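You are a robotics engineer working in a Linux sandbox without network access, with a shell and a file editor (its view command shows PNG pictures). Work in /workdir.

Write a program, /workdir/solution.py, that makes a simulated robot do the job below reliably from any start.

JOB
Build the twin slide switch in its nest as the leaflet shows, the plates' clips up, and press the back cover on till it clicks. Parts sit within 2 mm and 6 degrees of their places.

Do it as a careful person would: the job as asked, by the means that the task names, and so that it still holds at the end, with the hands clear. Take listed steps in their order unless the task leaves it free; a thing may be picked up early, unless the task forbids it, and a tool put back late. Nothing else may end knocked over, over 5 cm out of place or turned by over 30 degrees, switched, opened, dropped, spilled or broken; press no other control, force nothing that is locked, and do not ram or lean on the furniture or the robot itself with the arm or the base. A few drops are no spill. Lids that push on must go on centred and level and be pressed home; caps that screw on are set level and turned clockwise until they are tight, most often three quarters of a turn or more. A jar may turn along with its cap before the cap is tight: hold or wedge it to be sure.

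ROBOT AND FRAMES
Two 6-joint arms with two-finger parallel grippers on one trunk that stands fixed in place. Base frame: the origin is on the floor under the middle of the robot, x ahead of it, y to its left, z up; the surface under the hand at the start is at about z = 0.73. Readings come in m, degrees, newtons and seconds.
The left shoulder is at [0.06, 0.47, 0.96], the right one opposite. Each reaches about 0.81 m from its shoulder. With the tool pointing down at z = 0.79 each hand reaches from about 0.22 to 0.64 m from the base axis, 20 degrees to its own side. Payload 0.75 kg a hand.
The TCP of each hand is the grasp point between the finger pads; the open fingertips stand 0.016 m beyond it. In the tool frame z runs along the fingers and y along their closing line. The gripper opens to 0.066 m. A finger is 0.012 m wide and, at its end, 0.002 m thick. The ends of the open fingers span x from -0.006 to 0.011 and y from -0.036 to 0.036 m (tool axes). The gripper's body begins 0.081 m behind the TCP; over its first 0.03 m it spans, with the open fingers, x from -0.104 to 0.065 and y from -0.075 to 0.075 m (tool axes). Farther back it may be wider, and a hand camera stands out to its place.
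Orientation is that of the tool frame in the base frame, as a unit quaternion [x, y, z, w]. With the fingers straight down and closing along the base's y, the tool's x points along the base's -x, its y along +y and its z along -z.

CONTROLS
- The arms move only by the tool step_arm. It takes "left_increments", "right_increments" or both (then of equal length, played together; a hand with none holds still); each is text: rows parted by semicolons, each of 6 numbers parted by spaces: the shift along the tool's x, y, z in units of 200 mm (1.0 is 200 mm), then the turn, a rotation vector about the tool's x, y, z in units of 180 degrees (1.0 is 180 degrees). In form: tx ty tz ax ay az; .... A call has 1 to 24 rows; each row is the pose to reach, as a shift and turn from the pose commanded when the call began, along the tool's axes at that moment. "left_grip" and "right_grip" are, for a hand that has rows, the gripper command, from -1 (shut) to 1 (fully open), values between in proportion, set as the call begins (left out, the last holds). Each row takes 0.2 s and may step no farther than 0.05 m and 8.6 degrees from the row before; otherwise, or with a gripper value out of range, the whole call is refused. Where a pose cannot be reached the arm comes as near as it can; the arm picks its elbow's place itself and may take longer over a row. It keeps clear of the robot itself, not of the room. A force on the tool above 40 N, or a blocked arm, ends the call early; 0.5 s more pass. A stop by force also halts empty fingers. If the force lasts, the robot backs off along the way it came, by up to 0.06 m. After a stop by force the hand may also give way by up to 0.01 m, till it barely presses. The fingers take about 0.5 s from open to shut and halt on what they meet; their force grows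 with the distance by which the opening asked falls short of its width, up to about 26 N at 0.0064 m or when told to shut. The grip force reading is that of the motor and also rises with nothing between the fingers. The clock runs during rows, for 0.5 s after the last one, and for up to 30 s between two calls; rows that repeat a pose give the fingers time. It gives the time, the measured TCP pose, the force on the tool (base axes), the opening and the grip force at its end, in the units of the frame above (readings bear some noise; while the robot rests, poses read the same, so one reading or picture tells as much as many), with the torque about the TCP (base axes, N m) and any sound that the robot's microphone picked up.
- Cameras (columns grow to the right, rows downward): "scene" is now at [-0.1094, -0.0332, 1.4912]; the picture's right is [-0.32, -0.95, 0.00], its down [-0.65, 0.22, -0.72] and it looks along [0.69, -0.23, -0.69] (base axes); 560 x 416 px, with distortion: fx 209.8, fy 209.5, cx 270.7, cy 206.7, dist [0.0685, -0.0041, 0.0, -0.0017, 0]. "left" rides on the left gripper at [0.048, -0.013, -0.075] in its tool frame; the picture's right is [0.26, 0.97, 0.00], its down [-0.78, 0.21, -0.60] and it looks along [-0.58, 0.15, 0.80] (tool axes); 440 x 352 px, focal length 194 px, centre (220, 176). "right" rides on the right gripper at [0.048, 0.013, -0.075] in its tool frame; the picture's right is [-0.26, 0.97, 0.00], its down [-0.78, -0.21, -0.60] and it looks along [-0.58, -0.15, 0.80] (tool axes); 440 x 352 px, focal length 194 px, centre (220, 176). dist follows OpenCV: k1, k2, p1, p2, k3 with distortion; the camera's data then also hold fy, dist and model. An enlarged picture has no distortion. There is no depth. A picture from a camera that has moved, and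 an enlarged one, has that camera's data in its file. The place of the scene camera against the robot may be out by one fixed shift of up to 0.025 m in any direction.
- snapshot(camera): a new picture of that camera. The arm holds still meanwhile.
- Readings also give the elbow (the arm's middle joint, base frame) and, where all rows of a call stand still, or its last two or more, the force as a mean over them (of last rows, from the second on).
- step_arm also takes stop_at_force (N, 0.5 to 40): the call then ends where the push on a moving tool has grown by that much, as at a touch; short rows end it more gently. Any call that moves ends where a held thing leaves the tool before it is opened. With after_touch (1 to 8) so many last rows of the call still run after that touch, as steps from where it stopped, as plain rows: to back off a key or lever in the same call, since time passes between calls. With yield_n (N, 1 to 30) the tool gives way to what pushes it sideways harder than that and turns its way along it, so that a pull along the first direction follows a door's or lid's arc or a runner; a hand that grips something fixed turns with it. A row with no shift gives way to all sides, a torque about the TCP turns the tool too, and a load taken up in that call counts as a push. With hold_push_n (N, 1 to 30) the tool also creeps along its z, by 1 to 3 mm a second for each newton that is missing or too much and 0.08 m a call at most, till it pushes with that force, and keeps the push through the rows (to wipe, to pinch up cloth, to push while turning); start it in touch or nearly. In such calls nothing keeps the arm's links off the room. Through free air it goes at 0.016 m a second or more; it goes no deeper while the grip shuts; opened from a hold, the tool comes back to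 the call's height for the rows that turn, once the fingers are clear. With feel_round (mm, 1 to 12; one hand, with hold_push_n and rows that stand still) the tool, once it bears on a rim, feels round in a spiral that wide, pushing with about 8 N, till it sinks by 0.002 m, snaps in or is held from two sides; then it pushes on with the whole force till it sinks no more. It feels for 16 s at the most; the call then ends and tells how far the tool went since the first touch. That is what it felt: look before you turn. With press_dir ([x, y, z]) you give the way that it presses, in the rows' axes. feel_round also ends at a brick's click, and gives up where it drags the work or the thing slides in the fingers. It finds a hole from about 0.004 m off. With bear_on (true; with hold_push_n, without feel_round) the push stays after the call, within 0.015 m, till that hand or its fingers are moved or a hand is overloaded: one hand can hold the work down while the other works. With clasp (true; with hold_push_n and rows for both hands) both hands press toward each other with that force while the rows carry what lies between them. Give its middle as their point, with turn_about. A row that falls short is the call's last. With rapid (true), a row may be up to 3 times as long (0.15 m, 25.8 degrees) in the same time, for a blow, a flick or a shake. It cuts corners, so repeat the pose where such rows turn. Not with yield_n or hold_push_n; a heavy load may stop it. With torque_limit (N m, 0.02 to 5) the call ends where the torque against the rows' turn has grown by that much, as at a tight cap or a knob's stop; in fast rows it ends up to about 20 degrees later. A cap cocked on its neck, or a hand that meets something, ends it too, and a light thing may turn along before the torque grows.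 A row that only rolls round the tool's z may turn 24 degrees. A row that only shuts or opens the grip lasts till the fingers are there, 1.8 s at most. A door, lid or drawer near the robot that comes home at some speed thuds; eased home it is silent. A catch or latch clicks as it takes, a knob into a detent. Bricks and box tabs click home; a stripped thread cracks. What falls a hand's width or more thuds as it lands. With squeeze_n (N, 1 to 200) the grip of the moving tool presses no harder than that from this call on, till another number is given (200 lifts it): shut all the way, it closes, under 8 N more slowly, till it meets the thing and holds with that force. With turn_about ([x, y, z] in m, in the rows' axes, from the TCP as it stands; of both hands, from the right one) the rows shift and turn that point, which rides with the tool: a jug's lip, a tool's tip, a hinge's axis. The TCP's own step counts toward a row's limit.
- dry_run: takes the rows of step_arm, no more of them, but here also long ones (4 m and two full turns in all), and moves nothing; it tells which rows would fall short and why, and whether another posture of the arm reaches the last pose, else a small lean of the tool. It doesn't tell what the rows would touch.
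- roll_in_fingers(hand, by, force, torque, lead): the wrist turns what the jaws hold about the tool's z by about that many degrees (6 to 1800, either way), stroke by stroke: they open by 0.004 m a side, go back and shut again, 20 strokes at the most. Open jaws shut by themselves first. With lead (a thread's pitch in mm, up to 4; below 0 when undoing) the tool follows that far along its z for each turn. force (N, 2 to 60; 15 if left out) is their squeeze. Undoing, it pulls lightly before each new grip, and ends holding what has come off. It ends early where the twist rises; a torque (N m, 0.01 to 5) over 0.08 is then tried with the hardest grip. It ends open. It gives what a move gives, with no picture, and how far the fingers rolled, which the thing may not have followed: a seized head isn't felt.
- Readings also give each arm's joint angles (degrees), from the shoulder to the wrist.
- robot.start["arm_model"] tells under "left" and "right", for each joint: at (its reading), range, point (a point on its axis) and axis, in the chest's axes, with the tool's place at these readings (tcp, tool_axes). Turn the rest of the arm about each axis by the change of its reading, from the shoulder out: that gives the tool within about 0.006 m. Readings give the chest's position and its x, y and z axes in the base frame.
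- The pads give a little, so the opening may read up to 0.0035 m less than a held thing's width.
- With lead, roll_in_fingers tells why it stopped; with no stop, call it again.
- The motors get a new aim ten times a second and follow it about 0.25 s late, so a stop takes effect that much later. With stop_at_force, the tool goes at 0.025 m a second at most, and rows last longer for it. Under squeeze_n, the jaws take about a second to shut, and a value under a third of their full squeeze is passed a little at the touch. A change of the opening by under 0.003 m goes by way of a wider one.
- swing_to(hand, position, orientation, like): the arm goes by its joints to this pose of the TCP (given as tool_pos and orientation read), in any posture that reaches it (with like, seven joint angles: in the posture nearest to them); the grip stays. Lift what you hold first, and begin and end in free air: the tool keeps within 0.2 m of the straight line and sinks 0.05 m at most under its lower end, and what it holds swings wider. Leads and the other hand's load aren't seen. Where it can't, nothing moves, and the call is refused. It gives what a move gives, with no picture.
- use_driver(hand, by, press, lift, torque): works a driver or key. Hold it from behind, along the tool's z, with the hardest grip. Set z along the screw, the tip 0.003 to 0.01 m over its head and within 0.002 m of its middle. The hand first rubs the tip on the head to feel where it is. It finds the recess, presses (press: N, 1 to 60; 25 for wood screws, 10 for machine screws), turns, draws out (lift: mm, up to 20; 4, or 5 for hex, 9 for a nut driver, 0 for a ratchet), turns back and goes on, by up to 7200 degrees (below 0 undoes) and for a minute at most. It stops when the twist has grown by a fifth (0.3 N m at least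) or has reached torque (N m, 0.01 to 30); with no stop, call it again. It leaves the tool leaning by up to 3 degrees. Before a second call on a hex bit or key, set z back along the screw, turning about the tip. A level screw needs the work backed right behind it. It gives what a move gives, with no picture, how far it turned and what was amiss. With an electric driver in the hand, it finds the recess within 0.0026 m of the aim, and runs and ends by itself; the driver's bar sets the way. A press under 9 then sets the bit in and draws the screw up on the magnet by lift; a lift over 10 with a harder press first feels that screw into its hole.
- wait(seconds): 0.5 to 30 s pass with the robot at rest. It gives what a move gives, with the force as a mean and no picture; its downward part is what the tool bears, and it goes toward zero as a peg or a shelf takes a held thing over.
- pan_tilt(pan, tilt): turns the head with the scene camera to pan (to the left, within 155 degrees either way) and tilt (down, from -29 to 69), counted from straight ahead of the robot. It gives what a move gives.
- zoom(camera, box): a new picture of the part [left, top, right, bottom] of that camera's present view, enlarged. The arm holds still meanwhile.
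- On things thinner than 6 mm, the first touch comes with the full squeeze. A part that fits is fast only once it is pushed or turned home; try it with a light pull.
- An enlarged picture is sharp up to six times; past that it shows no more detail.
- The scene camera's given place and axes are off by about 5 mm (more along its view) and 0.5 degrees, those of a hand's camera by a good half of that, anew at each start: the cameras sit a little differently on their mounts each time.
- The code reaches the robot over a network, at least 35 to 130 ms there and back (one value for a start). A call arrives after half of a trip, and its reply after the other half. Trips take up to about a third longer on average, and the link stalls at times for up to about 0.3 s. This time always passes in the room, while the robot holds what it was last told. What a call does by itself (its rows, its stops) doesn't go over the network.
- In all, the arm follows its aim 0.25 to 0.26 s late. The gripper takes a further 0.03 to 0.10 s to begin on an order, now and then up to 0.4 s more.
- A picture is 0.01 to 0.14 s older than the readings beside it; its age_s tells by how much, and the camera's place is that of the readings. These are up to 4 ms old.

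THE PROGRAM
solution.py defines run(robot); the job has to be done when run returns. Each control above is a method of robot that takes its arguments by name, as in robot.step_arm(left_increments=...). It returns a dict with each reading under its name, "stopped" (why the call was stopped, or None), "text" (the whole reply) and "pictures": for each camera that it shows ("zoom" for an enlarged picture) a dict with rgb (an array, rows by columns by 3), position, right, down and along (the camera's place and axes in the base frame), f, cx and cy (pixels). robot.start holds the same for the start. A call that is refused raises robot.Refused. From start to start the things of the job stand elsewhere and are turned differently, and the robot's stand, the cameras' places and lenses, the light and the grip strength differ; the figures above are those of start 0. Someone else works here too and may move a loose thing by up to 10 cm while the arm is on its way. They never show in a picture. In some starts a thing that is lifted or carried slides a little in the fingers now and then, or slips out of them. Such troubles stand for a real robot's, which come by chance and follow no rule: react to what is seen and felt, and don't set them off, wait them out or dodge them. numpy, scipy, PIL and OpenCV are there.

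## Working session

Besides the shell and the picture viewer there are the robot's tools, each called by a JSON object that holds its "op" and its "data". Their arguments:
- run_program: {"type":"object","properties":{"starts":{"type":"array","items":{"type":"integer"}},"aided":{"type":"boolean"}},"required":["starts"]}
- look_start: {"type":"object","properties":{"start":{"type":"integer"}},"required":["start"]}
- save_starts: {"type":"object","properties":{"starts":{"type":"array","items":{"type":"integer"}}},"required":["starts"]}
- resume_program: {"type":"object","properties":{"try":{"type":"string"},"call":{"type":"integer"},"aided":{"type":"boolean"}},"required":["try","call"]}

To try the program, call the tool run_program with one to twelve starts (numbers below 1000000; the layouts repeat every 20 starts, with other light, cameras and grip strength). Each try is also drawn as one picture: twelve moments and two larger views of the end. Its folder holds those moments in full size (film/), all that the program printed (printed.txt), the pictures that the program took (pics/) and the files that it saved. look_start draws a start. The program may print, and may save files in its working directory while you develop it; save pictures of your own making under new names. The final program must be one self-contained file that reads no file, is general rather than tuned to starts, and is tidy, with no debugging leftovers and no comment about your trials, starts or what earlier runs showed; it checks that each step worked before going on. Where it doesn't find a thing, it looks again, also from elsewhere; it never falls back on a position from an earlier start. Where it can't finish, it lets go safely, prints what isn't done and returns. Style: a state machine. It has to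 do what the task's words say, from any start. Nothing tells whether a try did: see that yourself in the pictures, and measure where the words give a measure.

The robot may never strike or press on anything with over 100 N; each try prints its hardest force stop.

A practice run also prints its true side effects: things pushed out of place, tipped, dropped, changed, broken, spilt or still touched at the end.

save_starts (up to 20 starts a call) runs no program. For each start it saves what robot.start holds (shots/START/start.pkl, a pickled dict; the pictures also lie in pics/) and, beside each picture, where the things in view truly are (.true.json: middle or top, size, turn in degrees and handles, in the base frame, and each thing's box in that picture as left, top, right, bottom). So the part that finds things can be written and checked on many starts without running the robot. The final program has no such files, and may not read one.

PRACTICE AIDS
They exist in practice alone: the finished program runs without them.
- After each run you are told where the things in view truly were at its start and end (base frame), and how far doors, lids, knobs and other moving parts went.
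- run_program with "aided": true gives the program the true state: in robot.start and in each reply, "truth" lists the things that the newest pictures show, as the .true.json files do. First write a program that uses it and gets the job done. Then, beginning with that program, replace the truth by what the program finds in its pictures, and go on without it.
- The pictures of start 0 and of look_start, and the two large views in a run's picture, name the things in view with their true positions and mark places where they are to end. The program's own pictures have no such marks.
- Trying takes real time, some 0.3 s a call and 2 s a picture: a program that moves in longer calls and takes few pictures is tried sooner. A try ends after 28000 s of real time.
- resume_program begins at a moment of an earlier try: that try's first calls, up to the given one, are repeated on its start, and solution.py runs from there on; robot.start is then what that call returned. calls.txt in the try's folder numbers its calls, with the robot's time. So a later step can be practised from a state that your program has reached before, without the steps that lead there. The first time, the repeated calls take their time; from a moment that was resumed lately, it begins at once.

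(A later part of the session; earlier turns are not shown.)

```bash
cd /workdir && cat src/p4*
```

```text
# ---------------------------------------------------------------- the arms

class Trouble(Exception):
    """A step didn't work."""


class Arm:
    """One arm with its soft joints and its hand camera.

    The true joint angles differ from their readings, and the arm's base from its place on the map.
    A Kalman filter learns these biases from every sight of a known thing. Public poses are true poses.
    """
    LIMITS = np.array([[-168, -98, 2, -168, 15, -168], [168, 68.5, 170, 168, 120, 168]]) * DEG
    STIFFNESS = np.array([170, 170, 250, 60, 60, 30])
    REACH = 0.597
    OPEN = 66 * MM
    RUN_UP = 21 * MM

    def __init__(self, robot, side):
        self.robot, self.side = robot, side
        model = robot.start['arm_model'][side]
        shoulder, elbow, wrist = np.array(model['point'])[[1, 3, 5]]
        self.shoulder = shoulder + robot.start['chest position']
        self.upper, self.lower, self.hand = norm(np.array([elbow - shoulder, wrist - elbow, model['tcp'] - wrist]))
        ahead = (wrist - shoulder) * [1, 1, 0]
        self.bend = np.arctan2((elbow - shoulder) @ ahead / norm(ahead), (elbow - shoulder)[2]) - model['at'][1] * DEG
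        self.signs = np.array([-1, 1, 1, -1, 1, -1]) if side == 'left' else np.ones(6)
        self.bias = np.zeros(9)
        self.doubt = np.diag(np.r_[np.array([0.7, 0.6, 0.8, 2, 1.2, 2]) * DEG, np.array([15, 15, 1]) * MM] ** 2)
        self.extra_lag = np.zeros((2, 6))
        self.command = self.aim = self.travel = None
        self.heard_click = False
        self.note(robot.start)
        self.mount = inverse(self.read) @ Picture(robot.start['pictures'][side]).pose
        self.camera = self.mount

    # kinematics

    def forward(self, q):
        """The read pose of the tool at these joint angles, and its Jacobian."""
        links = (shift(self.shoulder), np.eye(4), shift(self.upper * turn(self.bend * Y)[:3, 2]),
                 shift(self.lower * Z), np.eye(4), np.eye(4))
        pose, axes, pivots = np.eye(4), [], []
        for link, axis, value in zip(links, (Z, Y, Y, Z, Y, Z), q):
            pose = pose @ link @ turn(value * axis)
            axes.append(pose[:3, :3] @ axis)
            pivots.append(pose[:3, 3])
        pose = pose @ shift(self.hand * Z)
        return pose, np.c_[np.cross(axes, pose[:3, 3] - pivots), axes].T

    def joints(self, poses):
        """The joint angles for any number of true poses, and the wrist's distance from the shoulder."""
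        axes = poses[..., :3, :3]
        wrist = poses[..., :3, 3] - self.bias[6:] - self.hand * axes[..., 2] - self.shoulder
        reach = norm(wrist)
        cosine = (np.minimum(reach, self.REACH + 5 * MM) ** 2 - self.upper ** 2 - self.lower ** 2)
        elbow = np.arccos(np.clip(cosine / (2 * self.upper * self.lower), -1, 1))
        yaw = np.arctan2(wrist[..., 1], wrist[..., 0])
        raised = np.arccos(wrist[..., 2] / reach) - np.arctan2(self.lower * np.sin(elbow),
                                                               self.upper + self.lower * np.cos(elbow))
        ahead = np.stack([np.cos(yaw), np.sin(yaw), 0 * yaw], -1)
        sin, cos = np.sin(raised + elbow)[..., None], np.cos(raised + elbow)[..., None]
        M = np.stack([ahead * cos - Z * sin, np.cross(Z, ahead), ahead * sin + Z * cos], -2) @ axes
        q = np.stack([yaw, raised - self.bend, elbow + self.bend, np.arctan2(M[..., 1, 2], M[..., 0, 2]),
                      np.arccos(np.clip(M[..., 2, 2], -1, 1)), np.arctan2(M[..., 2, 1], -M[..., 2, 0])], -1)
        return q - self.bias[:6], reach

    def strain(self, poses):
        """How awkward poses are for this arm; infinite where it can't take them."""
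        q, reach = self.joints(poses)
        within = np.all((q > self.LIMITS[0]) & (q < self.LIMITS[1]), -1) & (reach < self.REACH) & (reach > 0.27)
        eye = (poses @ self.mount[:, 3])[..., :3] - poses[..., :3, 3]
        awkward = np.stack([(reach - 0.56) / 0.03, (q[..., 1] / DEG - 62) / 6, (np.abs(q[..., 5]) / DEG - 150) / 20,
                            np.arccos(np.clip(-poses[..., 2, 2], -1, 1)) / (35 * DEG), (0.85 - eye[..., 2] / norm(eye)) / 0.3])
        return np.where(within, np.sum(np.maximum(awkward, 0) ** 2, 0), np.inf)

    def true(self, q):
        return shift(self.bias[6:]) @ self.forward(q + self.bias[:6])[0]

    @property
    def pose(self):
        return self.true(self.q)

    def sway(self, point):
        """How the biases move a point that is seen from the hand, and how they turn the view."""
        rates = self.forward(self.q + self.bias[:6])[1]
        rates[:3] += np.cross(rates[3:].T, point - self.pose[:3, 3]).T
        return np.c_[rates, np.eye(6, 3)]

    def spread(self, point):
        """How far a thing at that point may seem shifted (mm) and turned (degrees) to the hand's camera."""
        rates = self.sway(point)
        return np.sqrt(np.diag(rates @ self.doubt @ rates.T)) / UNITS

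    def learn(self, seen, known, doubt):
        """Corrects the biases by a thing that was seen in one pose and is known to have another.
        Tells whether the two agree well enough to be believed."""
        rates, miss = self.sway(seen[:3, 3]), difference(known, seen)
        weight = np.linalg.inv(rates @ self.doubt @ rates.T + doubt)
        dbg('  learn', self.side, miss / UNITS, 'chi %.0f' % (miss @ weight @ miss), 'sd', np.sqrt(np.diag(doubt)) / UNITS)  #DBG
        if miss @ weight @ miss > 40:
            self.doubt *= 2
            return False
        gain = self.doubt @ rates.T @ weight
        self.bias += gain @ miss
        self.doubt += np.diag(np.r_[[0.05 * DEG] * 6, [0.2 * MM] * 3] ** 2) - gain @ rates @ self.doubt
        dbg('    bias', self.bias[:6] / DEG, self.bias[6:] / MM)  #DBG
        return True

    # readings and pictures

    def note(self, reply):
        self.heard_click |= any(sound in str(reply.get('heard')) for sound in ('snap', 'click'))
        dbg('  HEARD', reply['heard']) if reply.get('heard') else None  #DBG
        self.gap = reply[f'{self.side}_finger_gap']
        self.read = shift(reply[f'{self.side}_tool_pos'])
        self.read[:3, :3] = Rotation.from_quat(reply[f'{self.side}_orientation']).as_matrix()
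        q = np.delete(reply[f'{self.side}_joint angles'], 2) * DEG * self.signs
        pose, jacobian = self.forward(q)
        self.q = q + least_change(jacobian, difference(self.read, pose), 0.03 * MM, 0.04 * DEG, np.full(6, 0.04 * DEG))

    def look(self, points):
        self.note(self.robot.wait(seconds=0.5))
        picture = zoom(self.robot, self.side, self.pose @ self.mount, points)
        picture.pose = self.pose @ self.camera
        return picture

    def fingers(self):
        return Fingers(self.gap), self.pose

    def calibrate(self):
        """Finds out where the camera sits on its mount, from a picture of the fingers."""
        fingers = Fingers(self.gap)
        picture = self.look(apply(self.pose, fingers.point[fingers.point[:, 2] > -12 * MM] * [1.3, 1.15, 1.5]))
        starts = [self.pose @ shift(3 * MM * step) for step in np.r_[[0 * X], np.eye(3), -np.eye(3)]]
        spread = (4, 4, 4, 0.25, 0.25, 0.25)
        found = max((fit(picture, fingers, 'dark', pose, spread, reach=4, prior=self.pose) for pose in starts), key=QUALITY)
        if found.quality > 0.4:
            self.camera = inverse(found.pose) @ picture.pose
        return found.quality > 0.4

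    # moves

    def lag(self, q, way):
        """How far the command must lie beyond the joints to move them each way (-1, 1) or to hold them (0)."""
        lever = self.forward(q)[1][2]
        upper, lower = np.sin(q[1] + self.bend), np.sin(q[1] + q[2])
        sag = np.array([0, -0.68 - 1.14 * upper, 0.31 - 0.76 * lower, 1.75 * lever[3], 1.55 * lever[4], 0])
        friction = np.array([0.15, 0.75 + 0.6 * upper, 0.35, 0.15, 0.25, 0.13])
        return (sag + way * friction) * DEG + ((1 - way) * self.extra_lag[0] + (1 + way) * self.extra_lag[1]) / 2

    def swing(self, q):
        pose = self.forward(q)[0]
        self.note(self.robot.swing_to(hand=self.side, position=pose[:3, 3].tolist(),
                                      orientation=Rotation.from_matrix(pose[:3, :3]).as_quat().tolist(),
                                      like=np.insert(q * self.signs / DEG, 2, 0).tolist()))
        self.command = pose

    def relax(self):
        """Commands the joints to stay where they are, so that they neither creep nor press."""
        self.swing(self.q + self.lag(self.q, 0))

    def play(self, commands, **options):
        """Sends commanded poses as rows of step_arm."""
        rows = []
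        for before, after in zip([self.command] + commands, commands):
            count = 1 + int(max(norm(after[:3, 3] - before[:3, 3]) / 0.045, angle(after, before) / (8.3 * DEG)))
            rows += [blend(before, after, (k + 1) / count) for k in range(count)]
        for first in range(0, len(rows), 24):
            steps = [inverse(self.command) @ row for row in rows[first:first + 24]]
            text = '; '.join(' '.join(f'{v:.7f}' for v in np.r_[T[:3, 3] / 0.2, rotvec(T) / np.pi]) for T in steps)
            reply = self.robot.step_arm(**{f'{self.side}_increments': text}, **options)
            self.note(reply)
            self.command = self.command @ steps[-1]
            if reply['stopped']:
                dbg('  STOPPED', reply['stopped'])  #DBG
                self.relax()
                raise Trouble(f'the {self.side} arm was held up')

    def glide(self, path, **options):
        """Follows true poses with the joints' friction taken up, and comes to rest at the last."""
        joints = self.joints(np.array(path))[0]
        ways = np.clip(np.diff(np.r_[[self.q], joints], axis=0) / (0.03 * DEG), -1, 1)
        stops = [(self.q, ways[0]), *zip(joints, ways), *[(joints[-1], ways[-1])] * 2, (joints[-1], 0)]
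        self.play([self.forward(q + self.lag(q, way))[0] for q, way in stops], **options)

    def line(self, target, step=8 * MM, **options):
        start = self.pose
        count = 1 + int(max(norm(target[:3, 3] - start[:3, 3]) / step, angle(target, start) / (4 * DEG)))
        self.glide([blend(start, target, (k + 1) / count) for k in range(count)], **options)

    def rise(self, height, **options):
        self.line(shift(height * Z) @ self.pose, **options)

    def lower_to(self, target, learn=0.0):
        """Comes straight down onto a nearby pose, as exactly as the arm can.

        A joint only keeps a steady lag behind its command while it turns, so all six are kept turning,
        the quick wrist joints as little as that allows. In free air, a share of the miss can be learnt.
        """
        self.aim = self.joints(target)[0]
        rates = self.forward(self.aim)[1]
        travels = np.array([(yaw, 0, elbow, 0, 0, 0) for yaw in (-0.4, -0.25, 0.25, 0.4) for elbow in np.arange(-4, -1.1, 0.2)]) * DEG
        travels[:, [1, 3, 4]] = np.linalg.solve(rates[:3, [1, 3, 4]], (-self.RUN_UP * Z - travels @ rates[:3].T).T).T
        wrist = np.abs(travels[:, 3:5]) / DEG
        travel = self.travel = travels[np.argmin(norm(wrist) + 4 * np.maximum(0.7 - wrist, 0).sum(1) - 0.1 * travels[:, 2] / DEG)]
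        roll = rates[5] @ travel / -rates[5, 5]
        travel[5] = np.copysign(max(abs(roll), 0.6 * DEG), roll)
        way = np.sign(travel)
        self.swing(self.aim - travel + self.lag(self.aim, -way))
        self.swing(self.aim + self.lag(self.aim, way))
        if learn:
            dbg('  swing end', difference(self.pose, target) / UNITS)  #DBG
            self.note(self.robot.wait(seconds=0.5))
            self.extra_lag += learn * np.array([way < 0, way > 0]) * np.clip(self.aim - self.q, -DEG, DEG)
        dbg('  lower_to miss', difference(self.pose, target) / UNITS, 'q', np.round(self.q / DEG), 'travel', travel / DEG)  #DBG

    def touch_down(self, depth):
        """Carries the last descent on in small steps, by that depth at most, till the tool is held up."""
        count = int(np.ceil(depth / (3.5 * MM)))
        for _ in range(count):
            before = self.read[2, 3]
            self.aim = self.aim + self.travel * depth / count / self.RUN_UP
            self.swing(self.aim + self.lag(self.aim, np.sign(self.travel)))
            dbg('  sink miss', difference(self.read, self.forward(self.aim)[0]) / UNITS)  #DBG
            if self.read[2, 3] > max(before - 0.4 * depth / count, self.forward(self.aim)[0][2, 3] + 3 * MM):
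                break

    def bearing(self, q, force):
        """The joint command with which a tool that is held up at q pushes straight down with about that force."""
        torques = self.forward(q)[1][2] * -force
        return q + self.lag(q, np.clip(2 * torques, -1, 1)) + torques / self.STIFFNESS

    def press(self, q, force):
        self.play([self.forward(self.bearing(q, force))[0]] * 3)

    def feel_round(self, middle):
        """Bears down lightly while the wrist leads the tool round a spiral, so that a part on a rim slips in."""
        q = self.joints(middle)[0]
        rows = np.arange(1, 41)
        size, phase = np.interp(rows, (0, 32, 38), (0.4, 1, 0)), rows * np.pi / 4
        moves = size * [3 * MM * np.cos(phase), 3 * MM * np.sin(phase), 0.8 * DEG * np.sin(0.6 * phase)]
        turns = np.linalg.solve(self.forward(q)[1][[0, 1, 5], 3:], moves).T
        self.play([self.forward(self.bearing(q, 1.5) + np.r_[0, 0, 0, wrist])[0] for wrist in turns])
        self.aim = self.q

    def jaws(self, gap):
        """Opens or shuts the fingers where the tool stands."""
        self.play([self.command], **self.grip(gap))

    def grip(self, gap):
        return {f'{self.side}_grip': float(np.clip(2 * gap / self.OPEN - 1, -1, 1))}


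def least_change(jacobian, miss, shift_slack, turn_slack, freedom):
    """The joint change that makes up a miss of the tool, by weighted least squares."""
    rates = jacobian * freedom
    return freedom * (rates.T @ np.linalg.solve(rates @ rates.T + np.diag(np.repeat([shift_slack, turn_slack], 3) ** 2), miss))
```

```bash
cd /workdir && cat src/p5*
```

```text
# ---------------------------------------------------------------- kinds of things and their grasps

# Where to grip, in a part's frame (mm): the closing line, the width there, the point that the fingers
# aim at, how low and how far past that point their tips may go, the range of leans (degrees, counted
# toward the camera's side), and a cost.
Hold = namedtuple('Hold', 'closing width aim floor depth leans cost')


class Kind:
    """A kind of thing: its looks, the ways it can lie (tilts in degrees) and a table of grasps."""

    def __init__(self, name, shape, colour, tilts=((0, 0),), holds=()):
        self.name, self.shape, self.colour = name, shape, colour
        self.rests = [self.grounded(turn(np.r_[tilt, 0] * DEG) @ shift(-shape.centre), 0) for tilt in tilts]
        grasps = []
        for hold in holds:
            for lean, flip in product(np.arange(hold.leans[0], hold.leans[1] + 1, 5) * DEG, (1, -1)):
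                along = np.cross(flip * hold.closing, Z) * np.sin(lean) - Z * np.cos(lean)
                room = (hold.aim[2] - hold.floor) * MM - Fingers.HALF_WIDTH * abs(np.sin(lean))
                depth = min(room / max(np.cos(lean), 0.01), hold.depth * MM) if abs(lean) < 60 * DEG else hold.depth * MM
                pose = shift(np.array(hold.aim) * MM + depth * along)
                pose[:3, :3] = np.array([np.cross(flip * hold.closing, along), flip * hold.closing, along]).T
                grasps.append((pose @ shift(-Fingers.TIP), hold.width * MM, hold.cost))
        if grasps:
            self.grasps, self.widths, self.costs = map(np.array, zip(*grasps))

    def grounded(self, pose, height):
        """The pose, raised or lowered till the lowest corner has this height."""
        return shift((height - apply(pose, self.shape.corners)[..., 2].min()) * Z) @ pose

    def lying(self, spot, rests=None, step=15):
        """Poses at a spot, for each way of lying and each heading."""
        return [shift(spot) @ turn(heading * DEG * Z) @ rest for rest in (self.rests if rests is None else rests)
                for heading in range(0, 180 if rest[2, 2] > 0.99 else 360, step)]

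    def levelled(self, pose):
        """The pose, turned into the nearest way of lying if there is one within a few degrees."""
        ups = [(rest @ flip)[2, :3] for rest in self.rests for flip in (np.eye(4), HALF_TURN)]
        up = pose[:3, :3] @ max(ups, key=lambda u: u @ pose[2, :3])
        return turn(np.cross(up, Z), apply(pose, self.shape.centre)) @ pose if up[2] > np.cos(9 * DEG) else pose


class Thing:
    """A thing on the map. Its slack says how far off its pose may be (mm, degrees)."""

    def __init__(self, kind, pose):
        self.kind, self.pose = kind, pose
        self.slack = np.array([6, 6, 0.7, 0.4, 0.4, 3])

    @property
    def centre(self):
        return apply(self.pose, self.kind.shape.centre)

    @property
    def body(self):
        return self.kind.shape, self.pose


SLIDER_TILTS = ((0, 0), (0, 40), (90, 0), (180, 0))
SLIDER_HOLDS = (Hold(Y, 16.8, (0, 0, 22), 15.5, 6, (-80, 80), 0), Hold(Y, 16.8, (0, 0, 25), 17.5, 6, (-30, 30), 2),
                Hold(X, 42, (0, 0, 19), 13, 3, (-140, 140), 1))
THE_NEST = Kind('nest', NEST, 'pale')
THE_RACK = Kind('rack', RACK, 'brown')
THE_HOLDER = Kind('holder', HOLDER, 'brown')
THE_FRAME = Kind('frame', FRAME, 'dark', holds=[Hold(X, 54, (0, 0, 14), 7, 7, (-45, 45), 0)])
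RED_SLIDER = Kind('red slider', SLIDER, 'red', SLIDER_TILTS, SLIDER_HOLDS)
GREEN_SLIDER = Kind('green slider', SLIDER, 'green', SLIDER_TILTS, SLIDER_HOLDS)
A_PLATE = Kind('switch plate', PLATE, 'pale', ((0, 0), (39, 0)),
               (Hold(Y, 16.9, (0, 0, 4.5), 0.3, 4.2, (-35, 35), 0), Hold(X, 37.2, (0, 0, 2.4), 0.3, 2.1, (-55, 55), 1)))
A_TERMINAL = Kind('terminal block', TERMINAL, 'brown', ((0, 0), (90, 0)),
                  (Hold(Y, 16.8, (0, 0, 5), 1, 4, (-45, 45), 0), Hold(X, 46.8, (0, 0, 4.2), 1, 3, (-100, 100), 1)))
THE_COVER = Kind('back cover', COVER, 'pale', holds=[Hold(X, 58.6, (0, 0, 17), 11, 6, (5, 45), 0)])

# The leaflet's steps: each part's seat across the nest and over its foot, the heights at which the part
# enters and may be let go, and how far it may lie off its seat along the channels (mm).
# The nest's y points away from the robot, and a plate's x toward its clip.
Step = namedtuple('Step', 'kind across height entry release play')
STEPS = (Step(THE_FRAME, 0, 15.8, 18.8, 15.8, 1.9),
         Step(RED_SLIDER, 18, 5.6, 22.4, 15.5, 1.4), Step(GREEN_SLIDER, -18, 5.6, 22.4, 15.5, 1.4),
         Step(A_PLATE, 18, 27.6, 36.4, 27.6, 1.5), Step(A_PLATE, -18, 27.6, 36.4, 27.6, 1.5),
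         Step(A_TERMINAL, 18, 33, 36.4, 33, 1.6), Step(A_TERMINAL, -18, 33, 36.4, 33, 1.6),
         Step(THE_COVER, 0, 21.4, 36.4, 22, 1.9))


def clip_first(picture, pose):
    """A plate's pose, turned so that its x points toward the end with the clip."""
    patch = np.dstack([*np.meshgrid(np.linspace(3, 15, 20), np.linspace(-5, 5, 12)), np.full((12, 20), 4.8)]) * MM
    return max((pose, pose @ HALF_TURN), key=lambda T: sample(picture.smooth, picture.pixels(apply(T, patch))).std((0, 1)).sum())


# ---------------------------------------------------------------- the map of the bench

class Bench:
    """What the scene camera has found on the bench, and how high things stand everywhere."""
    CORNER, CELLS = np.array([0.12, -0.66]), (720, 1320)
    GRID = CORNER + np.dstack(np.mgrid[:CELLS[0]:2, :CELLS[1]:2]) * MM

    def __init__(self, robot):
        self.robot = robot
        self.fixtures, self.seated, self.loose = [], [], []
        self.camera, self.overview, self.close_ups = None, None, {}
        self.clutter = np.zeros(self.CELLS, np.float32)
        self.mat = np.ones(self.GRID.shape[:2], bool)

    @property
    def things(self):
        return self.fixtures + self.seated + self.loose

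    def bodies(self, without=None):
        return [thing.body for thing in self.things if thing is not without]

    def close_up(self, spot):
        """The enlarged picture of the patch of bench that the spot lies in."""
        patch = min(product((0.33, 0.55), (-0.36, -0.12, 0.12, 0.36)), key=lambda middle: norm(middle - spot[:2]))
        if patch not in self.close_ups:
            self.close_ups[patch] = zoom(self.robot, 'scene', self.camera, cube(np.r_[patch, BENCH], 30 * MM))
        return self.close_ups[patch]

    def from_above(self, image, height):
        return sample(image, self.overview.pixels(np.dstack([self.GRID, np.full(self.GRID.shape[:2], BENCH + height)])))

    def blobs(self, kind):
        """Spots where the overview shows the kind's colour, the likeliest first."""
        overview = self.overview
        known = [thing.body for thing in self.things if thing not in self.fixtures or thing.kind.colour == kind.colour]
        colour = self.from_above(overview.colour(kind.colour) * ~overview.silhouette(known, 1), kind.shape.centre[2] + 4 * MM)
        ground = self.from_above(np.maximum(overview.colour('mat'), overview.silhouette(self.bodies(), 1)), 0)
        size = kind.shape.radius / (5 * MM)
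        score = cv2.GaussianBlur(colour, (0, 0), size) - cv2.GaussianBlur(colour, (0, 0), size * 2)
        score *= ramp(cv2.GaussianBlur(ground, (0, 0), size * 3), 0.3, 0.3)
        score *= np.all(np.abs(self.GRID - (0.45, 0)) < (0.26, 0.54), 2)
        peaks = (score == cv2.dilate(score, np.ones((int(size) * 4 + 1,) * 2, np.uint8))) & (score > 0.04)
        return self.GRID[peaks][np.argsort(-score[peaks])]

    def find(self, kind):
        """Looks closely at the likeliest spots for one more thing of a kind."""
        best, least = None, 0.45
        for x, y in self.blobs(kind)[:8]:
            spot = np.array([x, y, self.ground(x, y)])
            picture = self.close_up(spot)
            found = search(picture, kind.shape, kind.colour, kind.lying(spot), 12 * MM + kind.shape.radius / 4,
                           (20, 20, 12, 2, 2, 10), self.bodies())
            thing = Thing(kind, kind.levelled(clip_first(picture, found.pose) if kind is A_PLATE else found.pose))
            height = kind.grounded(thing.pose, spot[2])[2, 3] - thing.pose[2, 3] + thing.centre[2]
            thing.pose = shift(picture.ground(picture.pixels(thing.centre), height) - thing.centre) @ thing.pose
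            if found.quality > least and all(norm(thing.centre - other.centre) > 12 * MM for other in self.loose):
                best, least = thing, found.quality
            if least > 0.7:
                break
        return [best] if best else []

    def survey(self, kinds, pan):
        """Maps the fixtures, one loose thing for each of the kinds, and whatever else is in the way."""
        self.robot.pan_tilt(pan=pan, tilt=50)
        self.camera = Picture(self.robot.snapshot(camera='scene')['pictures']['scene']).pose
        overview = zoom(self.robot, 'scene', self.camera, [(x, y, BENCH) for x in (0.35, 0.7) for y in (-0.5, 0.5)])
        self.overview, self.close_ups, self.loose = overview, {}, []
        if not self.fixtures:
            self.fixtures = self.find(THE_NEST)
        for kind in (THE_RACK, THE_HOLDER):
            if self.fixtures and kind not in [thing.kind for thing in self.fixtures]:
                self.fixtures += self.find(kind)
        for thing in self.fixtures:
            thing.pose = max((thing.pose, thing.pose @ HALF_TURN), key=lambda T: T[0, 1])
        for kind in sorted(kinds, key=lambda kind: -kind.shape.radius):
            self.loose += self.find(kind)
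        free = cv2.medianBlur(np.maximum(overview.colour('mat'), overview.silhouette(self.bodies(), 3)), 5)
        self.mat = self.from_above(free, 0) > 0.4
        solid, clutter = np.maximum.accumulate(self.mat), np.zeros(self.mat.shape, np.float32)
        for height in np.array([2, 8, 16, 26, 40, 60, 90, 130, 200]) * MM:
            solid = solid & (self.from_above(free, height) < 0.4)
            clutter[solid] = height
        self.clutter = cv2.resize(clutter, self.CELLS[::-1], interpolation=cv2.INTER_NEAREST)

    @property
    def nest(self):
        return self.fixtures[0]

    def support(self, point, margin=0.0):
        """The fixture under a point, if any."""
        for thing in self.fixtures:
            if np.all(np.abs(apply(inverse(thing.pose), point))[:2] < thing.kind.shape.high.max(0)[:2] + margin):
                return thing

    def move(self, thing, pose):
        """Corrects a thing's pose, along with those of the things on it."""
        riders = [other for other in self.seated + self.loose if self.support(other.centre) is thing]
        correction = pose @ inverse(thing.pose)
        for other in [thing] + riders:
            other.pose = correction @ other.pose

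    def ground(self, x, y):
        """The height of the bench or of a fixture's top at a spot."""
        thing = self.support((x, y, BENCH))
        if thing is None:
            return BENCH
        shape, local = thing.kind.shape, apply(inverse(thing.pose), (x, y, BENCH))
        under = np.all((shape.low - 2 * MM < local)[:, :2] & (local < shape.high + 2 * MM)[:, :2], 1)
        return BENCH + shape.high[under, 2].max(initial=0)

    def relief(self, without=None):
        """The heights of the known things over the bench, on a grid of millimetres."""
        heights = np.zeros(self.CELLS, np.float32)
        boxes = [corners for shape, pose in self.bodies(without) for corners in apply(pose, shape.corners)]
        for corners in sorted(boxes, key=lambda c: c[:, 2].max()):
            cells = np.round((corners[:, :2] - self.CORNER)[:, ::-1] / MM * 8).astype(np.int32)
            cv2.fillConvexPoly(heights, cv2.convexHull(cells), float(corners[:, 2].max() - BENCH), shift=3)
        return heights

    def free_spots(self, without):
        """Bare spots on the mat within reach of both arms, of the left and of the right."""
        bare = self.mat & (self.relief(without)[::2, ::2] == 0)
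        room = np.minimum(cv2.distanceTransform(bare.astype(np.uint8), cv2.DIST_L2, 5) * 2 * MM, 70 * MM)
        return [np.r_[self.GRID.reshape(-1, 2)[np.argmax(room - 0.2 * norm(self.GRID - wish))], BENCH]
                for wish in ((0.33, 0), (0.38, 0.2), (0.38, -0.2))]


# ---------------------------------------------------------------- planning

def hand_points():
    """Points on the shut hand in the tool frame: x, y, z, the finger's side, and the room they need."""
    rows = [(x, side * y, 16 - back, side, 0.05 * back) for side in (-1, 1) for back in (0, 4, 8, 13, 20, 30, 45, 65)
            for x in (-1.8 - 0.367 * back, 3, 8 + 0.198 * back) for y in (0.1 * back, 1.5 + 0.45 * back)]
    rows += [(x, y, -81, 0, 6) for x in (-25, 25) for y in (-75, -50, 50, 75)]
    rows += [(x, y, -81, 0, 6) for x in (-104, -80, -55, 45, 65) for y in (-28, 0, 28)]
    rows += [(x, y, z, 0, 6) for z in (-125, -200) for x, y in ((-104, 0), (65, 0), (0, -75), (0, 75))]
    return np.array(rows) * [MM, MM, MM, 1, MM]


def pointing(offset):
    """Poses of the tool, with all headings, leans and rolls, that bring a point of its frame to the origin."""
    return np.array([turn(heading * DEG * Z) @ turn((180 + lean) * DEG * Y) @ turn(roll * DEG * Z) @ shift(-offset)
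                     for heading in range(0, 360, 20) for lean in range(5, 50, 5) for roll in range(0, 360, 30)])


class Space:
    """The room that a hand has among the things on the bench and before the robot's own deck."""
    HAND = hand_points()
    DECK_EDGE, DECK_HEIGHT = 0.21, 0.13

    def __init__(self, bench, without=None):
        relief = bench.relief(without)
        relief[:int((self.DECK_EDGE - bench.CORNER[0]) / MM)] = self.DECK_HEIGHT
        self.close, self.near, self.far = (cv2.dilate(heights, cv2.getStructuringElement(cv2.MORPH_ELLIPSE, (size, size)))
                                           for heights, size in ((relief, 3), (relief, 9), (np.maximum(relief, bench.clutter), 21)))
        self.clutter = bench.clutter

    def depths(self, points, poses, maps):
        """How deep the points of the tool lie under each map, at each pose (mm)."""
        world = points @ np.swapaxes(poses[:, :3, :3], 1, 2) + poses[:, None, :3, 3]
        u, v = np.clip(np.round((world[..., :2] - Bench.CORNER) / MM).astype(int), 0, np.array(Bench.CELLS) - 1).T
        return [(BENCH + heights[u, v].T - world[..., 2]) / MM for heights in maps]

    def cost(self, arm, poses, gaps):
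        """What it costs the arm to come down onto each pose with the fingers that far apart."""
        cost = arm.strain(poses)
        able = np.isfinite(cost)
        points = self.HAND[:, :3] + np.broadcast_to(gaps, cost.shape)[able][:, None, None] / 2 * self.HAND[:, 3:4] * Y
        close, near, clutter = (np.maximum((depth + self.HAND[:, 4] / MM).max(1), 0)
                                for depth in self.depths(points, poses[able], (self.close, self.near, self.clutter)))
        cost[able] += np.where(close < 4, 3 * close, np.inf) + 0.15 * np.minimum(near, 8) + 0.2 * np.minimum(clutter, 40)
        return cost

    def path(self, arm, target):
        """A way to a pose through free air: by the joints, lifted and drawn in as far as is needed."""
        start, goal = arm.q, arm.joints(target)[0]
        count = 3 + int(np.max(np.abs(goal - start) / DEG / (2.8, 3, 5, 6, 6, 6.5)))
        shares = np.interp(np.arange(1, count + 1), (0, 1, count - 1, count), (0, 0.5 / (count - 1), 1 - 0.5 / (count - 1), 1))
        direct = np.array([arm.true(start + share * (goal - start)) for share in shares])
        inward = (arm.shoulder - direct[:, :3, 3]) * [1, 1, 0]
        hump = np.minimum(2 * np.sin(np.pi * shares), 1)[:, None]
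        points = np.r_[self.HAND[:, :3] + arm.gap / 2 * self.HAND[:, 3:4] * Y, cube(15 * MM * Z, 25 * MM)]
        options = []
        for lift, pull in product((0, 20, 45, 80), (10, 50, 100)):
            path = direct.copy()
            path[:, :3, 3] += hump * (lift * Z + pull * inward / norm(inward)[:, None]) * MM
            crowding = np.maximum(self.depths(points, path, [self.far])[0].max(1) + 15, 0).sum()
            options.append((crowding + 30 * np.isinf(arm.strain(path)).sum() + 0.1 * (lift + pull), path))
        return list(min(options, key=lambda option: option[0])[1])


Pick = namedtuple('Pick', 'cost arm pose grasp width opening')


class Route:
    """The cheapest ways to get a part to its seat, if need be by laying it down and gripping it anew."""
    REGRASP = 4.0

    def __init__(self, bench, arms, part, seats):
        self.arms, self.kind, self.seats = arms, part.kind, np.reshape(seats, (-1, 4, 4))
        self.space = Space(bench, part)
        kind = part.kind
        stable = [rest for rest in kind.rests if rest[2, 2] > 0.99 or abs(rest[2, 2]) < 0.01]
        self.stops = np.array([pose @ flip for spot in bench.free_spots(part) for pose in kind.lying(spot, stable[:1], 30)
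                               for flip in (np.eye(4), HALF_TURN)] + kind.lying(bench.free_spots(part)[0], stable[1:], 30))
        at_stop = np.array([self.space.cost(arm, self.stops[:, None] @ kind.grasps, kind.widths + 10 * MM) for arm in arms])
        at_seat = np.array([self.seat_costs(arm, kind.grasps, kind.widths).min(0, initial=np.inf) for arm in arms])
        self.from_stop = np.where(self.stops[:, 2, 2] > 0.99, 100.0 if len(seats) else 0.0, np.inf)
        for _ in range(3):
            self.onward = np.minimum(at_seat, (at_stop + self.REGRASP + self.from_stop[:, None]).min(1))
            self.from_stop = np.minimum(self.from_stop, (at_stop + kind.costs + self.onward[:, None]).min((0, 2)))

    def seat_costs(self, arm, grasps, widths):
        """Only a grip on the part's sides, or one on a frame or cover, leaves the fingers room at the seat."""
        fits = widths <= self.kind.widths.min() + MM
        return np.where(fits, 1.5 * self.space.cost(arm, self.seats[:, None] @ grasps, widths + 4 * MM), np.inf)

    def best_pick(self, pose, present=None, doubt=0):
        """The best grasp of the part where it lies, with a liking for the present arm and its pose."""
        kind, picks = self.kind, []
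        for (arm, onward), slant, room in product(zip(self.arms, self.onward), (0, -7, 7), (12, 6)):
            poses = pose @ kind.grasps @ turn(slant * DEG * X, Fingers.TIP) @ shift(-0.06 * abs(slant) * MM * Z)
            openings = np.minimum(kind.widths + room * MM, Arm.OPEN)
            costs = (self.space.cost(arm, poses, openings) + kind.costs + onward + 0.9 * abs(slant) + 0.15 * (12 - room)
                     + np.where(np.abs((pose @ kind.grasps)[:, 2, 1]) < 0.26, 0, np.inf))
            if present is not None:
                turned = np.array([angle(T, present.pose) for T in poses])
                costs += np.minimum(turned / (20 * DEG), 1.5) if arm is present else 2
            k = costs.argmin()
            picks.append(Pick(costs[k] + doubt, arm, poses[k], kind.grasps[k], kind.widths[k], openings[k]))
        return min(picks, key=lambda pick: pick.cost)

    def destination(self, arm, grasp, width, may_seat=True):
        """Where a part that is held like this should go: its pose there, and whether that is its seat."""
        at_seat = self.seat_costs(arm, grasp[None], width)[:, 0] + (0 if may_seat else np.inf)
        at_stop = self.space.cost(arm, self.stops @ grasp, width + 10 * MM) + self.REGRASP + self.from_stop
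        costs = np.r_[at_seat, at_stop]
        if np.isinf(costs).all():
            raise Trouble(f'there is no place for the {self.kind.name} as it is held')
        return np.r_[self.seats, self.stops][costs.argmin()], costs.argmin() < len(at_seat)
```

```bash
cd /workdir && cat src/p6*
```

```text
# ---------------------------------------------------------------- the job

class Job:
    """The state machine. Each state is a method that returns the next state, or None at the end."""
    HOVER = 55 * MM
    PATIENCE = 60
    GOOD = 0.45
    # Where the tries at a seat aim, relative to its middle (mm).
    AIMS = ((0, 0), (0, 0), (0, 0.9), (0, -0.9), (1, 0), (-1, 0))

    def __init__(self, robot):
        self.robot, self.bench = robot, Bench(robot)
        self.arms = [Arm(robot, side) for side in ('left', 'right')]
        self.steps, self.effort, self.tries = list(STEPS), 0, 0
        self.arm = self.part = self.route = self.pick = self.grasp = self.goal = None
        self.oriented = False

    def run(self, state):
        while state:
            self.effort += 1
            if self.effort > self.PATIENCE + 10 * (self.grasp is not None):
                state = self.give_up
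            enter(self, state)  #DBG
            try:
                state = state()
            except (Trouble, self.robot.Refused) as trouble:
                print(trouble)
                dbg('TROUBLE', trouble)  #DBG
                state = None if state in (self.give_up, self.finish) else self.recover

    # states: getting to know the bench

    def prepare(self):
        for arm in self.arms:
            arm.relax()
            if not arm.calibrate():
                self.park(arm)
                arm.calibrate()
        return self.survey

    def survey(self):
        """Maps the bench with the arms out of the way, if need be with the head turned another way."""
        self.use(None)
        for pan in (0, 15, -15):
            self.bench.survey([step.kind for step in self.steps], pan)
            dbg('  found', *['%s%s' % (t.kind.name[:3], np.round(t.centre / MM).astype(int)) for t in self.bench.things])  #DBG
            if self.bench.fixtures and any(thing.kind is self.steps[0].kind for thing in self.bench.loose):
                return self.choose if self.oriented else self.orient
        print(f'the {self.steps[0].kind.name if self.bench.fixtures else "nest"} is nowhere to be seen')
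        return self.give_up

    def orient(self):
        """Lets each hand look at two fixtures, so that its arm learns its biases."""
        self.oriented = True
        bench, space, views = self.bench, Space(self.bench), pointing(np.array([-15, 0, 85]) * MM)
        for arm in self.arms:
            costs = np.array([space.cost(arm, shift(thing.centre) @ views, Arm.OPEN) for thing in bench.fixtures])
            costs[1:] += 3
            for k in [k for k in np.argsort(costs.min(1))[:2] if np.isfinite(costs[k].min())]:
                self.use(arm)
                arm.glide(space.path(arm, shift(bench.fixtures[k].centre) @ views[costs[k].argmin()]))
                self.sight(arm.look(self.surroundings(bench.fixtures[k])), bench.fixtures[k])
        return self.choose

    # states: taking a part

    def choose(self):
        """Decides on the next part: one that lies astray in the nest, else the one that the leaflet asks for."""
        bench, step = self.bench, self.steps[0]
        strays = [thing for thing in bench.loose if bench.support(thing.centre) is bench.nest]
        parts = strays or [thing for thing in bench.loose if thing.kind is step.kind]
        if not parts:
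            return self.survey
        routes = [Route(bench, self.arms, part, self.seats(step.release) if part.kind is step.kind else []) for part in parts]
        picks = [min(route.best_pick(part.pose), route.best_pick(above(part.pose, 20 * MM), doubt=50), key=attrgetter('cost'))
                 for route, part in zip(routes, parts)]
        self.pick, self.route, self.part = min(zip(picks, routes, parts), key=lambda option: option[0].cost)
        dbg('  part', self.part.kind.name, 'pick', show_pick(self.pick))  #DBG
        if np.isinf(self.pick.cost):
            raise Trouble(f'no hand can get at the {self.part.kind.name}')
        return self.approach

    def approach(self):
        """Takes a hand over the part and finds the part with that hand's camera."""
        arm = self.use(self.pick.arm)
        arm.glide(Space(self.bench).path(arm, above(self.pick.pose, self.HOVER)), **arm.grip(Arm.OPEN))
        if not self.locate():
            return self.survey
        self.pick = self.route.best_pick(self.part.pose, arm)
        dbg('  pick', show_pick(self.pick))  #DBG
        if np.isinf(self.pick.cost):
            return self.choose
        return self.grip if self.pick.arm is arm and angle(self.pick.pose, arm.pose) < 25 * DEG else self.approach

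    def grip(self):
        """Comes close, measures the part once more and shuts the fingers on it."""
        arm, part, pick, kind = self.arm, self.part, self.pick, self.part.kind
        planned, spread = inverse(part.pose) @ pick.pose, (3, 3, 0.8, 0.6, 0.6, 3)
        arm.line(above(pick.pose, 20 * MM), **arm.grip(pick.opening))
        picture = arm.look(cube(part.centre, 0.7 * kind.shape.radius + 6 * MM))
        found = search(picture, kind.shape, kind.colour, [part.pose], 6 * MM, spread, self.around(part))
        found = measure(picture, kind.shape, kind.colour, found.pose, spread, self.around(part))
        dbg('  low look q %.2f' % found.quality, difference(found.pose, part.pose) / UNITS)  #DBG
        if found.quality < self.GOOD:
            arm.rise(self.HOVER - 20 * MM)
            return self.approach
        part.pose = found.pose
        arm.lower_to(part.pose @ planned)
        arm.relax()
        # The jaws will centre the part and turn it square to them; most of any other miss stays.
        nominal, pinch = inverse(pick.grasp), shift(apply(pick.grasp, Fingers.TIP))
        miss = difference(inverse(arm.pose) @ part.pose @ pinch, nominal @ pinch) * (1, 0, 1, 0.7, 1, 0.2)
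        self.grasp = inverse(shift(miss[:3]) @ turn(miss[3:], Fingers.TIP) @ nominal)
        arm.jaws(0)
        dbg('  gap', arm.gap / MM, 'of', pick.width / MM)  #DBG
        if not self.holds():
            raise Trouble(f'the fingers missed the {kind.name}')
        return self.lift

    def lift(self):
        arm, part = self.arm, self.part
        self.bench.loose.remove(part)
        self.tries = 0
        arm.rise(self.HOVER)
        self.measure_grasp(arm.look(apply(self.held, part.kind.shape.corners * 1.3)), 1.0)
        return self.carry

    def carry(self):
        """Takes the part to over its seat, or to a free spot if it can't be seated as it is held."""
        arm, bench = self.arm, self.bench
        may_seat = self.tries < len(self.AIMS) and self.effort < self.PATIENCE
        self.goal, to_seat = self.route.destination(arm, self.grasp, self.pick.width, may_seat)
        top = max(apply(thing.pose, thing.kind.shape.corners)[..., 2].max() for thing in [bench.nest] + bench.seated)
        arm.glide(Space(bench).path(arm, above(self.goal @ self.grasp, top + 22 * MM - self.goal[2, 3] if to_seat else 30 * MM)))
        return self.align if to_seat else self.set_down

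    def set_down(self):
        """Stands the part on the bench, to be taken again in another way."""
        arm, part = self.arm, self.part
        self.measure_grasp(arm.look(apply(self.held, part.kind.shape.corners * 1.3)), 0.7)
        arm.lower_to(above(self.goal @ self.grasp, 6 * MM))
        arm.touch_down(16 * MM)
        gap = apply(self.held, part.kind.shape.corners)[..., 2].min() - BENCH
        dbg('  FELT bench at %.1f' % (gap / MM))  #DBG
        part.pose = part.kind.grounded(part.kind.levelled(self.held), BENCH)
        self.let_go(12 * MM)
        self.bench.loose.append(part)
        return self.choose

    # states: seating a part

    def align(self):
        """Brings the part to just over its seat, with the nest and the part in one picture."""
        arm, step = self.arm, self.steps[0]
        self.tries += 1
        self.sight_nest()
        arm.line(self.seat(step.entry + 22) @ self.grasp)
        arm.lower_to(self.seat(step.entry + 4) @ self.grasp, learn=0.6)
        self.sight_nest()
        return self.insert

    def insert(self):
        """Lowers the part till it is held up, and lets go only if that is deep enough."""
        arm, step = self.arm, self.steps[0]
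        for each in self.arms:
            each.heard_click = False
        aside = shift(np.r_[self.AIMS[(self.tries - 1) % len(self.AIMS)], 0] * MM)
        arm.lower_to(self.seat(step.entry + 1) @ aside @ self.grasp)
        arm.touch_down((step.entry + 1 - step.release + 4.5) * MM)
        dbg('  FELT', difference(inverse(self.seat(step.release)) @ self.held, np.eye(4)) / UNITS)  #DBG
        if 0.8 < self.standing < step.entry - step.release + 3:
            arm.feel_round(self.seat(step.release + self.standing) @ aside @ self.grasp)
            dbg('  FELT round', difference(inverse(self.seat(step.release)) @ self.held, np.eye(4)) / UNITS)  #DBG
            arm.touch_down((self.standing + 4.5) * MM)
            dbg('  FELT again', difference(inverse(self.seat(step.release)) @ self.held, np.eye(4)) / UNITS)  #DBG
        if self.standing > 1.8:
            arm.rise((step.entry - step.release - self.standing + 22) * MM)
            return self.align if self.tries < len(self.AIMS) else self.carry
        self.part.pose = self.seat(step.height)
        self.let_go(5 * MM)
        return self.inspect

    def inspect(self):
        """Checks by a picture that the part sits in its place. If not, it counts as loose again."""
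        step, part, kind = self.steps[0], self.part, self.part.kind
        picture = self.sight_nest()
        seat = self.seat(step.height)
        found = measure(picture, kind.shape, kind.colour, seat, (2, 2, 0.5, 0.5, 0.5, 3), self.around(part))
        miss = np.abs(difference(inverse(seat) @ found.pose, np.eye(4)) / UNITS)
        dbg('  SEATED', kind.name, 'q %.2f' % found.quality, difference(inverse(seat) @ found.pose, np.eye(4)) / UNITS)  #DBG
        part.pose = found.pose
        # A cover can only have come down that far around the frame.
        if kind is not THE_COVER and (found.quality < 0.4 or np.any(miss > (step.play, 1.6, 3, 6, 6, 4))):
            print(f'the {kind.name} does not sit right')
            self.bench.loose.append(part)
            return self.choose
        self.bench.seated.append(part)
        self.steps.pop(0)
        self.effort = self.tries = 0
        return self.choose if self.steps else self.press

    def press(self):
        """Pushes on the middle of the cover with the shut fingers, ever harder, till it clicks."""
        bench, space, cover = self.bench, Space(self.bench), self.bench.seated[-1]
        self.tries += 1
        poses = shift(apply(cover.pose, 26 * MM * Z)) @ pointing(Fingers.TIP)
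        costs = np.array([space.cost(arm, above(poses, 8 * MM), 0) + np.maximum(arm.joints(poses)[0][:, 1] / DEG - 56, 0)
                          + 3 * (1 + poses[:, 2, 2]) for arm in self.arms])
        side, k = np.unravel_index(costs.argmin(), costs.shape)
        arm, touch = self.use(self.arms[side]), inverse(cover.pose) @ poses[k]
        arm.glide(space.path(arm, above(poses[k], 35 * MM)))
        self.sight_nest()
        arm.line(above(cover.pose @ touch, 25 * MM), **arm.grip(0))
        arm.lower_to(above(cover.pose @ touch, 4 * MM))
        arm.touch_down(14 * MM)
        q = arm.q
        for force in range(4, 25, 4):
            was_home = self.clicked
            arm.press(q, force)
            dbg('  PRESS', force, difference(arm.pose, arm.true(q)) / UNITS, _LOG['calls'][-1][2][arm.side + '_mean force'])  #DBG
            if was_home and force > 8:
                break
        arm.relax()
        arm.rise(45 * MM)
        return self.check_click

    def check_click(self):
        if self.clicked:
            return self.finish
        return self.press if self.tries < 3 else self.give_up

    def finish(self):
        self.use(None)
        print('The switch is built and its cover has clicked home.')

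    # states: mishaps

    def recover(self):
        """Gets the hand clear after a step that didn't work, and goes on with the part if it is still held."""
        arm = self.arm
        if self.grasp is not None and self.part not in self.bench.loose and self.holds():
            self.tries += 1
            arm.rise(20 * MM)
            return self.carry
        if self.grasp is not None:
            self.let_go(12 * MM)
        elif arm and arm.pose[2, 3] < BENCH + 0.1:
            arm.rise(45 * MM)
        return self.survey if self.steps else self.check_click

    def give_up(self):
        print('Not done:', ', '.join([f'seating the {step.kind.name}' for step in self.steps] + ['pressing the cover home']))
        if self.grasp is not None:
            self.arm.lower_to(above(self.arm.pose, -self.arm.RUN_UP))
            self.arm.touch_down(self.arm.pose[2, 3] - BENCH)
            self.let_go(12 * MM)
        self.use(None)

    # the hands

    def use(self, arm):
        """Makes an arm the working one and parks the other."""
        for other in self.arms:
            if other is not arm:
                self.park(other)
        self.arm = arm
        return arm

    def park(self, arm):
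        target = shift(0.22, np.sign(arm.shoulder[1]) * 0.55, 1.0) @ turn(np.pi * Y)
        if norm(arm.pose[:3, 3] - target[:3, 3]) > 0.08:
            arm.glide(Space(self.bench).path(arm, target))

    def holds(self):
        return -4.5 * MM < self.arm.gap - self.pick.width < 2.5 * MM

    @property
    def held(self):
        return self.arm.pose @ inverse(self.grasp)

    @property
    def standing(self):
        """How much higher the held part is than where it may be let go (mm)."""
        return (self.held[2, 3] - self.seat(self.steps[0].release)[2, 3]) / MM

    @property
    def clicked(self):
        return any(arm.heard_click for arm in self.arms)

    def let_go(self, room):
        arm = self.arm
        arm.relax()
        arm.jaws(self.pick.width + room)
        self.grasp = None
        arm.rise(45 * MM)

    def seats(self, height):
        """The poses in which the step's part is right, at some height (mm). A plate follows its slider."""
        step, seated = self.steps[0], self.bench.seated
        base = above(seated[0].pose, -STEPS[0].height * MM) if seated else self.bench.nest.pose
        along = apply(inverse(base), seated[-2].centre)[0] if step.kind is A_PLATE else 0
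        seat = base @ shift(along, step.across * MM, height * MM)
        return [seat] if step.kind is A_PLATE else [seat, seat @ HALF_TURN]

    def seat(self, height):
        return min(self.seats(height), key=lambda pose: angle(pose, self.goal))

    # the hands' cameras

    def around(self, thing):
        """Whatever may hide a thing from the hand's camera."""
        held = [] if self.grasp is None else [(self.part.kind.shape, self.held)]
        return [self.arm.fingers()] + held + self.bench.bodies(thing)

    def spread(self, thing):
        """How far from its place on the map the hand's camera may see a thing (mm, degrees)."""
        return np.hypot(self.arm.spread(thing.centre), thing.slack)

    def leeway(self, thing):
        return min(2.5 * self.spread(thing)[:2].max() + 4, 40) * MM

    def surroundings(self, thing):
        corners = apply(thing.pose, thing.kind.shape.corners.reshape(-1, 3))
        return np.concatenate([corners + 0.7 * self.leeway(thing) * way for way in (X, -X, Y, -Y)])

    def adopt(self, picture, thing, found, known):
        """Corrects the arm by a sighting of a large thing that lies level, and then the thing by the picture."""
        arm, kind, centre = self.arm, thing.kind, shift(thing.kind.shape.centre)
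        if not arm.learn(found.pose @ centre, known @ centre, found.doubt + np.diag((thing.slack * UNITS) ** 2)):
            return False
        seen = arm.pose @ arm.camera @ inverse(picture.pose) @ found.pose
        picture.pose = arm.pose @ arm.camera
        self.bench.move(thing, fit(picture, kind.shape, kind.colour, seen, thing.slack, self.around(thing), 1.2, known).pose)
        return True

    def sight(self, picture, fixture):
        """Finds a fixture in the hand's picture, and makes the arm, the map and the picture agree on it."""
        kind, spread = fixture.kind, self.spread(fixture)
        known = kind.grounded(kind.levelled(fixture.pose), BENCH)
        poses = [above(known, rise * spread[2] * MM) @ turn(twist * spread[5] * DEG * Z) for rise in (0, -1, 1) for twist in (0, -1, 1)]
        far = search(picture, kind.shape, kind.colour, poses, self.leeway(fixture), 2.5 * spread, self.around(fixture))
        near = search(picture, kind.shape, kind.colour, [known], 0, 1.5 * spread, self.around(fixture))
        found = near if near.quality + 0.15 / spread[:2].max() > far.quality else far
        dbg('  fixture', kind.name, 'q %.2f seen %.2f' % near[1:3], 'far %.2f' % far.quality, (far.pose - near.pose)[:3, 3] / MM, 'spread', spread)  #DBG
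        if found.quality < 0.25 or not self.adopt(picture, fixture, found, known):
            self.arm.doubt *= 1.5
            return False
        fixture.slack = np.array([0.7, 0.7, 0.6, 0.3, 0.3, 0.4])
        return True

    def sight_nest(self):
        """Measures the nest, the frame in it and the part in the fingers, all in one picture."""
        arm, bench = self.arm, self.bench
        held = np.empty((0, 3)) if self.grasp is None else apply(self.held, self.part.kind.shape.corners.reshape(-1, 3) * 1.1)
        picture = arm.look(np.r_[self.surroundings(bench.nest), held])
        if self.grasp is not None:
            self.measure_grasp(picture, 0.5)
        if not self.sight(picture, bench.nest):
            raise Trouble('the hand camera cannot make out the nest')
        if bench.seated and self.steps:
            frame = bench.seated[0]
            found = fit(picture, FRAME, 'dark', frame.pose, (0.5, 0.5, 0.05, 0.05, 0.05, 0.8), self.around(frame), 1.5)
            dbg('  frame q %.2f' % found.quality, difference(inverse(bench.nest.pose) @ found.pose, np.eye(4)) / UNITS)  #DBG
            correction = found.pose @ inverse(frame.pose)
            for thing in bench.seated if found.quality > 0.3 else ():
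                thing.pose = correction @ thing.pose
        return picture

    def locate(self):
        """Finds the part in the hand's picture, however it lies."""
        arm, part, kind = self.arm, self.part, self.part.kind
        fixture = self.bench.support(part.centre, 8 * MM)
        points = cube(part.centre, 0.7 * (self.leeway(part) + kind.shape.radius))
        picture = arm.look(np.r_[points, self.surroundings(fixture)] if fixture else points)
        levels = [BENCH]
        if fixture:
            self.sight(picture, fixture)
            levels += list(BENCH + np.unique(fixture.kind.shape.high[:, 2]))
        poses = [pose for level in levels for pose in kind.lying(np.r_[part.centre[:2], level])]
        flat = [pose for pose in poses if np.abs(pose[2, :3]).max() > 0.99]
        slanted = [pose for pose in poses if np.abs(pose[2, :3]).max() <= 0.99] + [part.pose]
        spread = np.hypot(arm.spread(part.centre), (20, 20, 0.7, 0.5, 0.5, 10))
        loose = np.hypot(spread, (0, 0, 2, 4, 4, 0))
        options = [search(picture, kind.shape, kind.colour, poses, self.leeway(part), slack, self.around(part), 6)
                   for poses, slack in ((flat, spread), (slanted, loose))]
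        found = options[int(options[1].quality > options[0].quality + 0.07)]
        dbg('  located q %.2f (flat %.2f slanted %.2f)' % (found.quality, options[0].quality, options[1].quality), show_pose(found.pose, kind), 'spread', spread[2:5])  #DBG
        if found.quality < self.GOOD:
            return False
        part.pose = clip_first(picture, found.pose) if kind is A_PLATE else found.pose
        return True

    def measure_grasp(self, picture, slack):
        """Measures where the part sits in the fingers."""
        arm, kind = self.arm, self.part.kind
        if not self.holds():
            raise Trouble(f'the {kind.name} has slipped out of the fingers')
        spread = slack * np.array([1.5, 0.5, 1, 1.5, 2, 1.2])
        found = measure(picture, kind.shape, kind.colour, self.held, spread, [arm.fingers()], arm.pose[:3, :3])
        dbg('  in hand q %.2f' % found.quality, 'moved', difference(inverse(arm.pose) @ found.pose @ shift(kind.shape.centre), inverse(self.grasp) @ shift(kind.shape.centre)) / UNITS, 'gap %.1f' % (arm.gap / MM))  #DBG
        self.grasp = inverse(found.pose) @ arm.pose


def run(robot):
    job = Job(robot)
    job.run(job.prepare)
```

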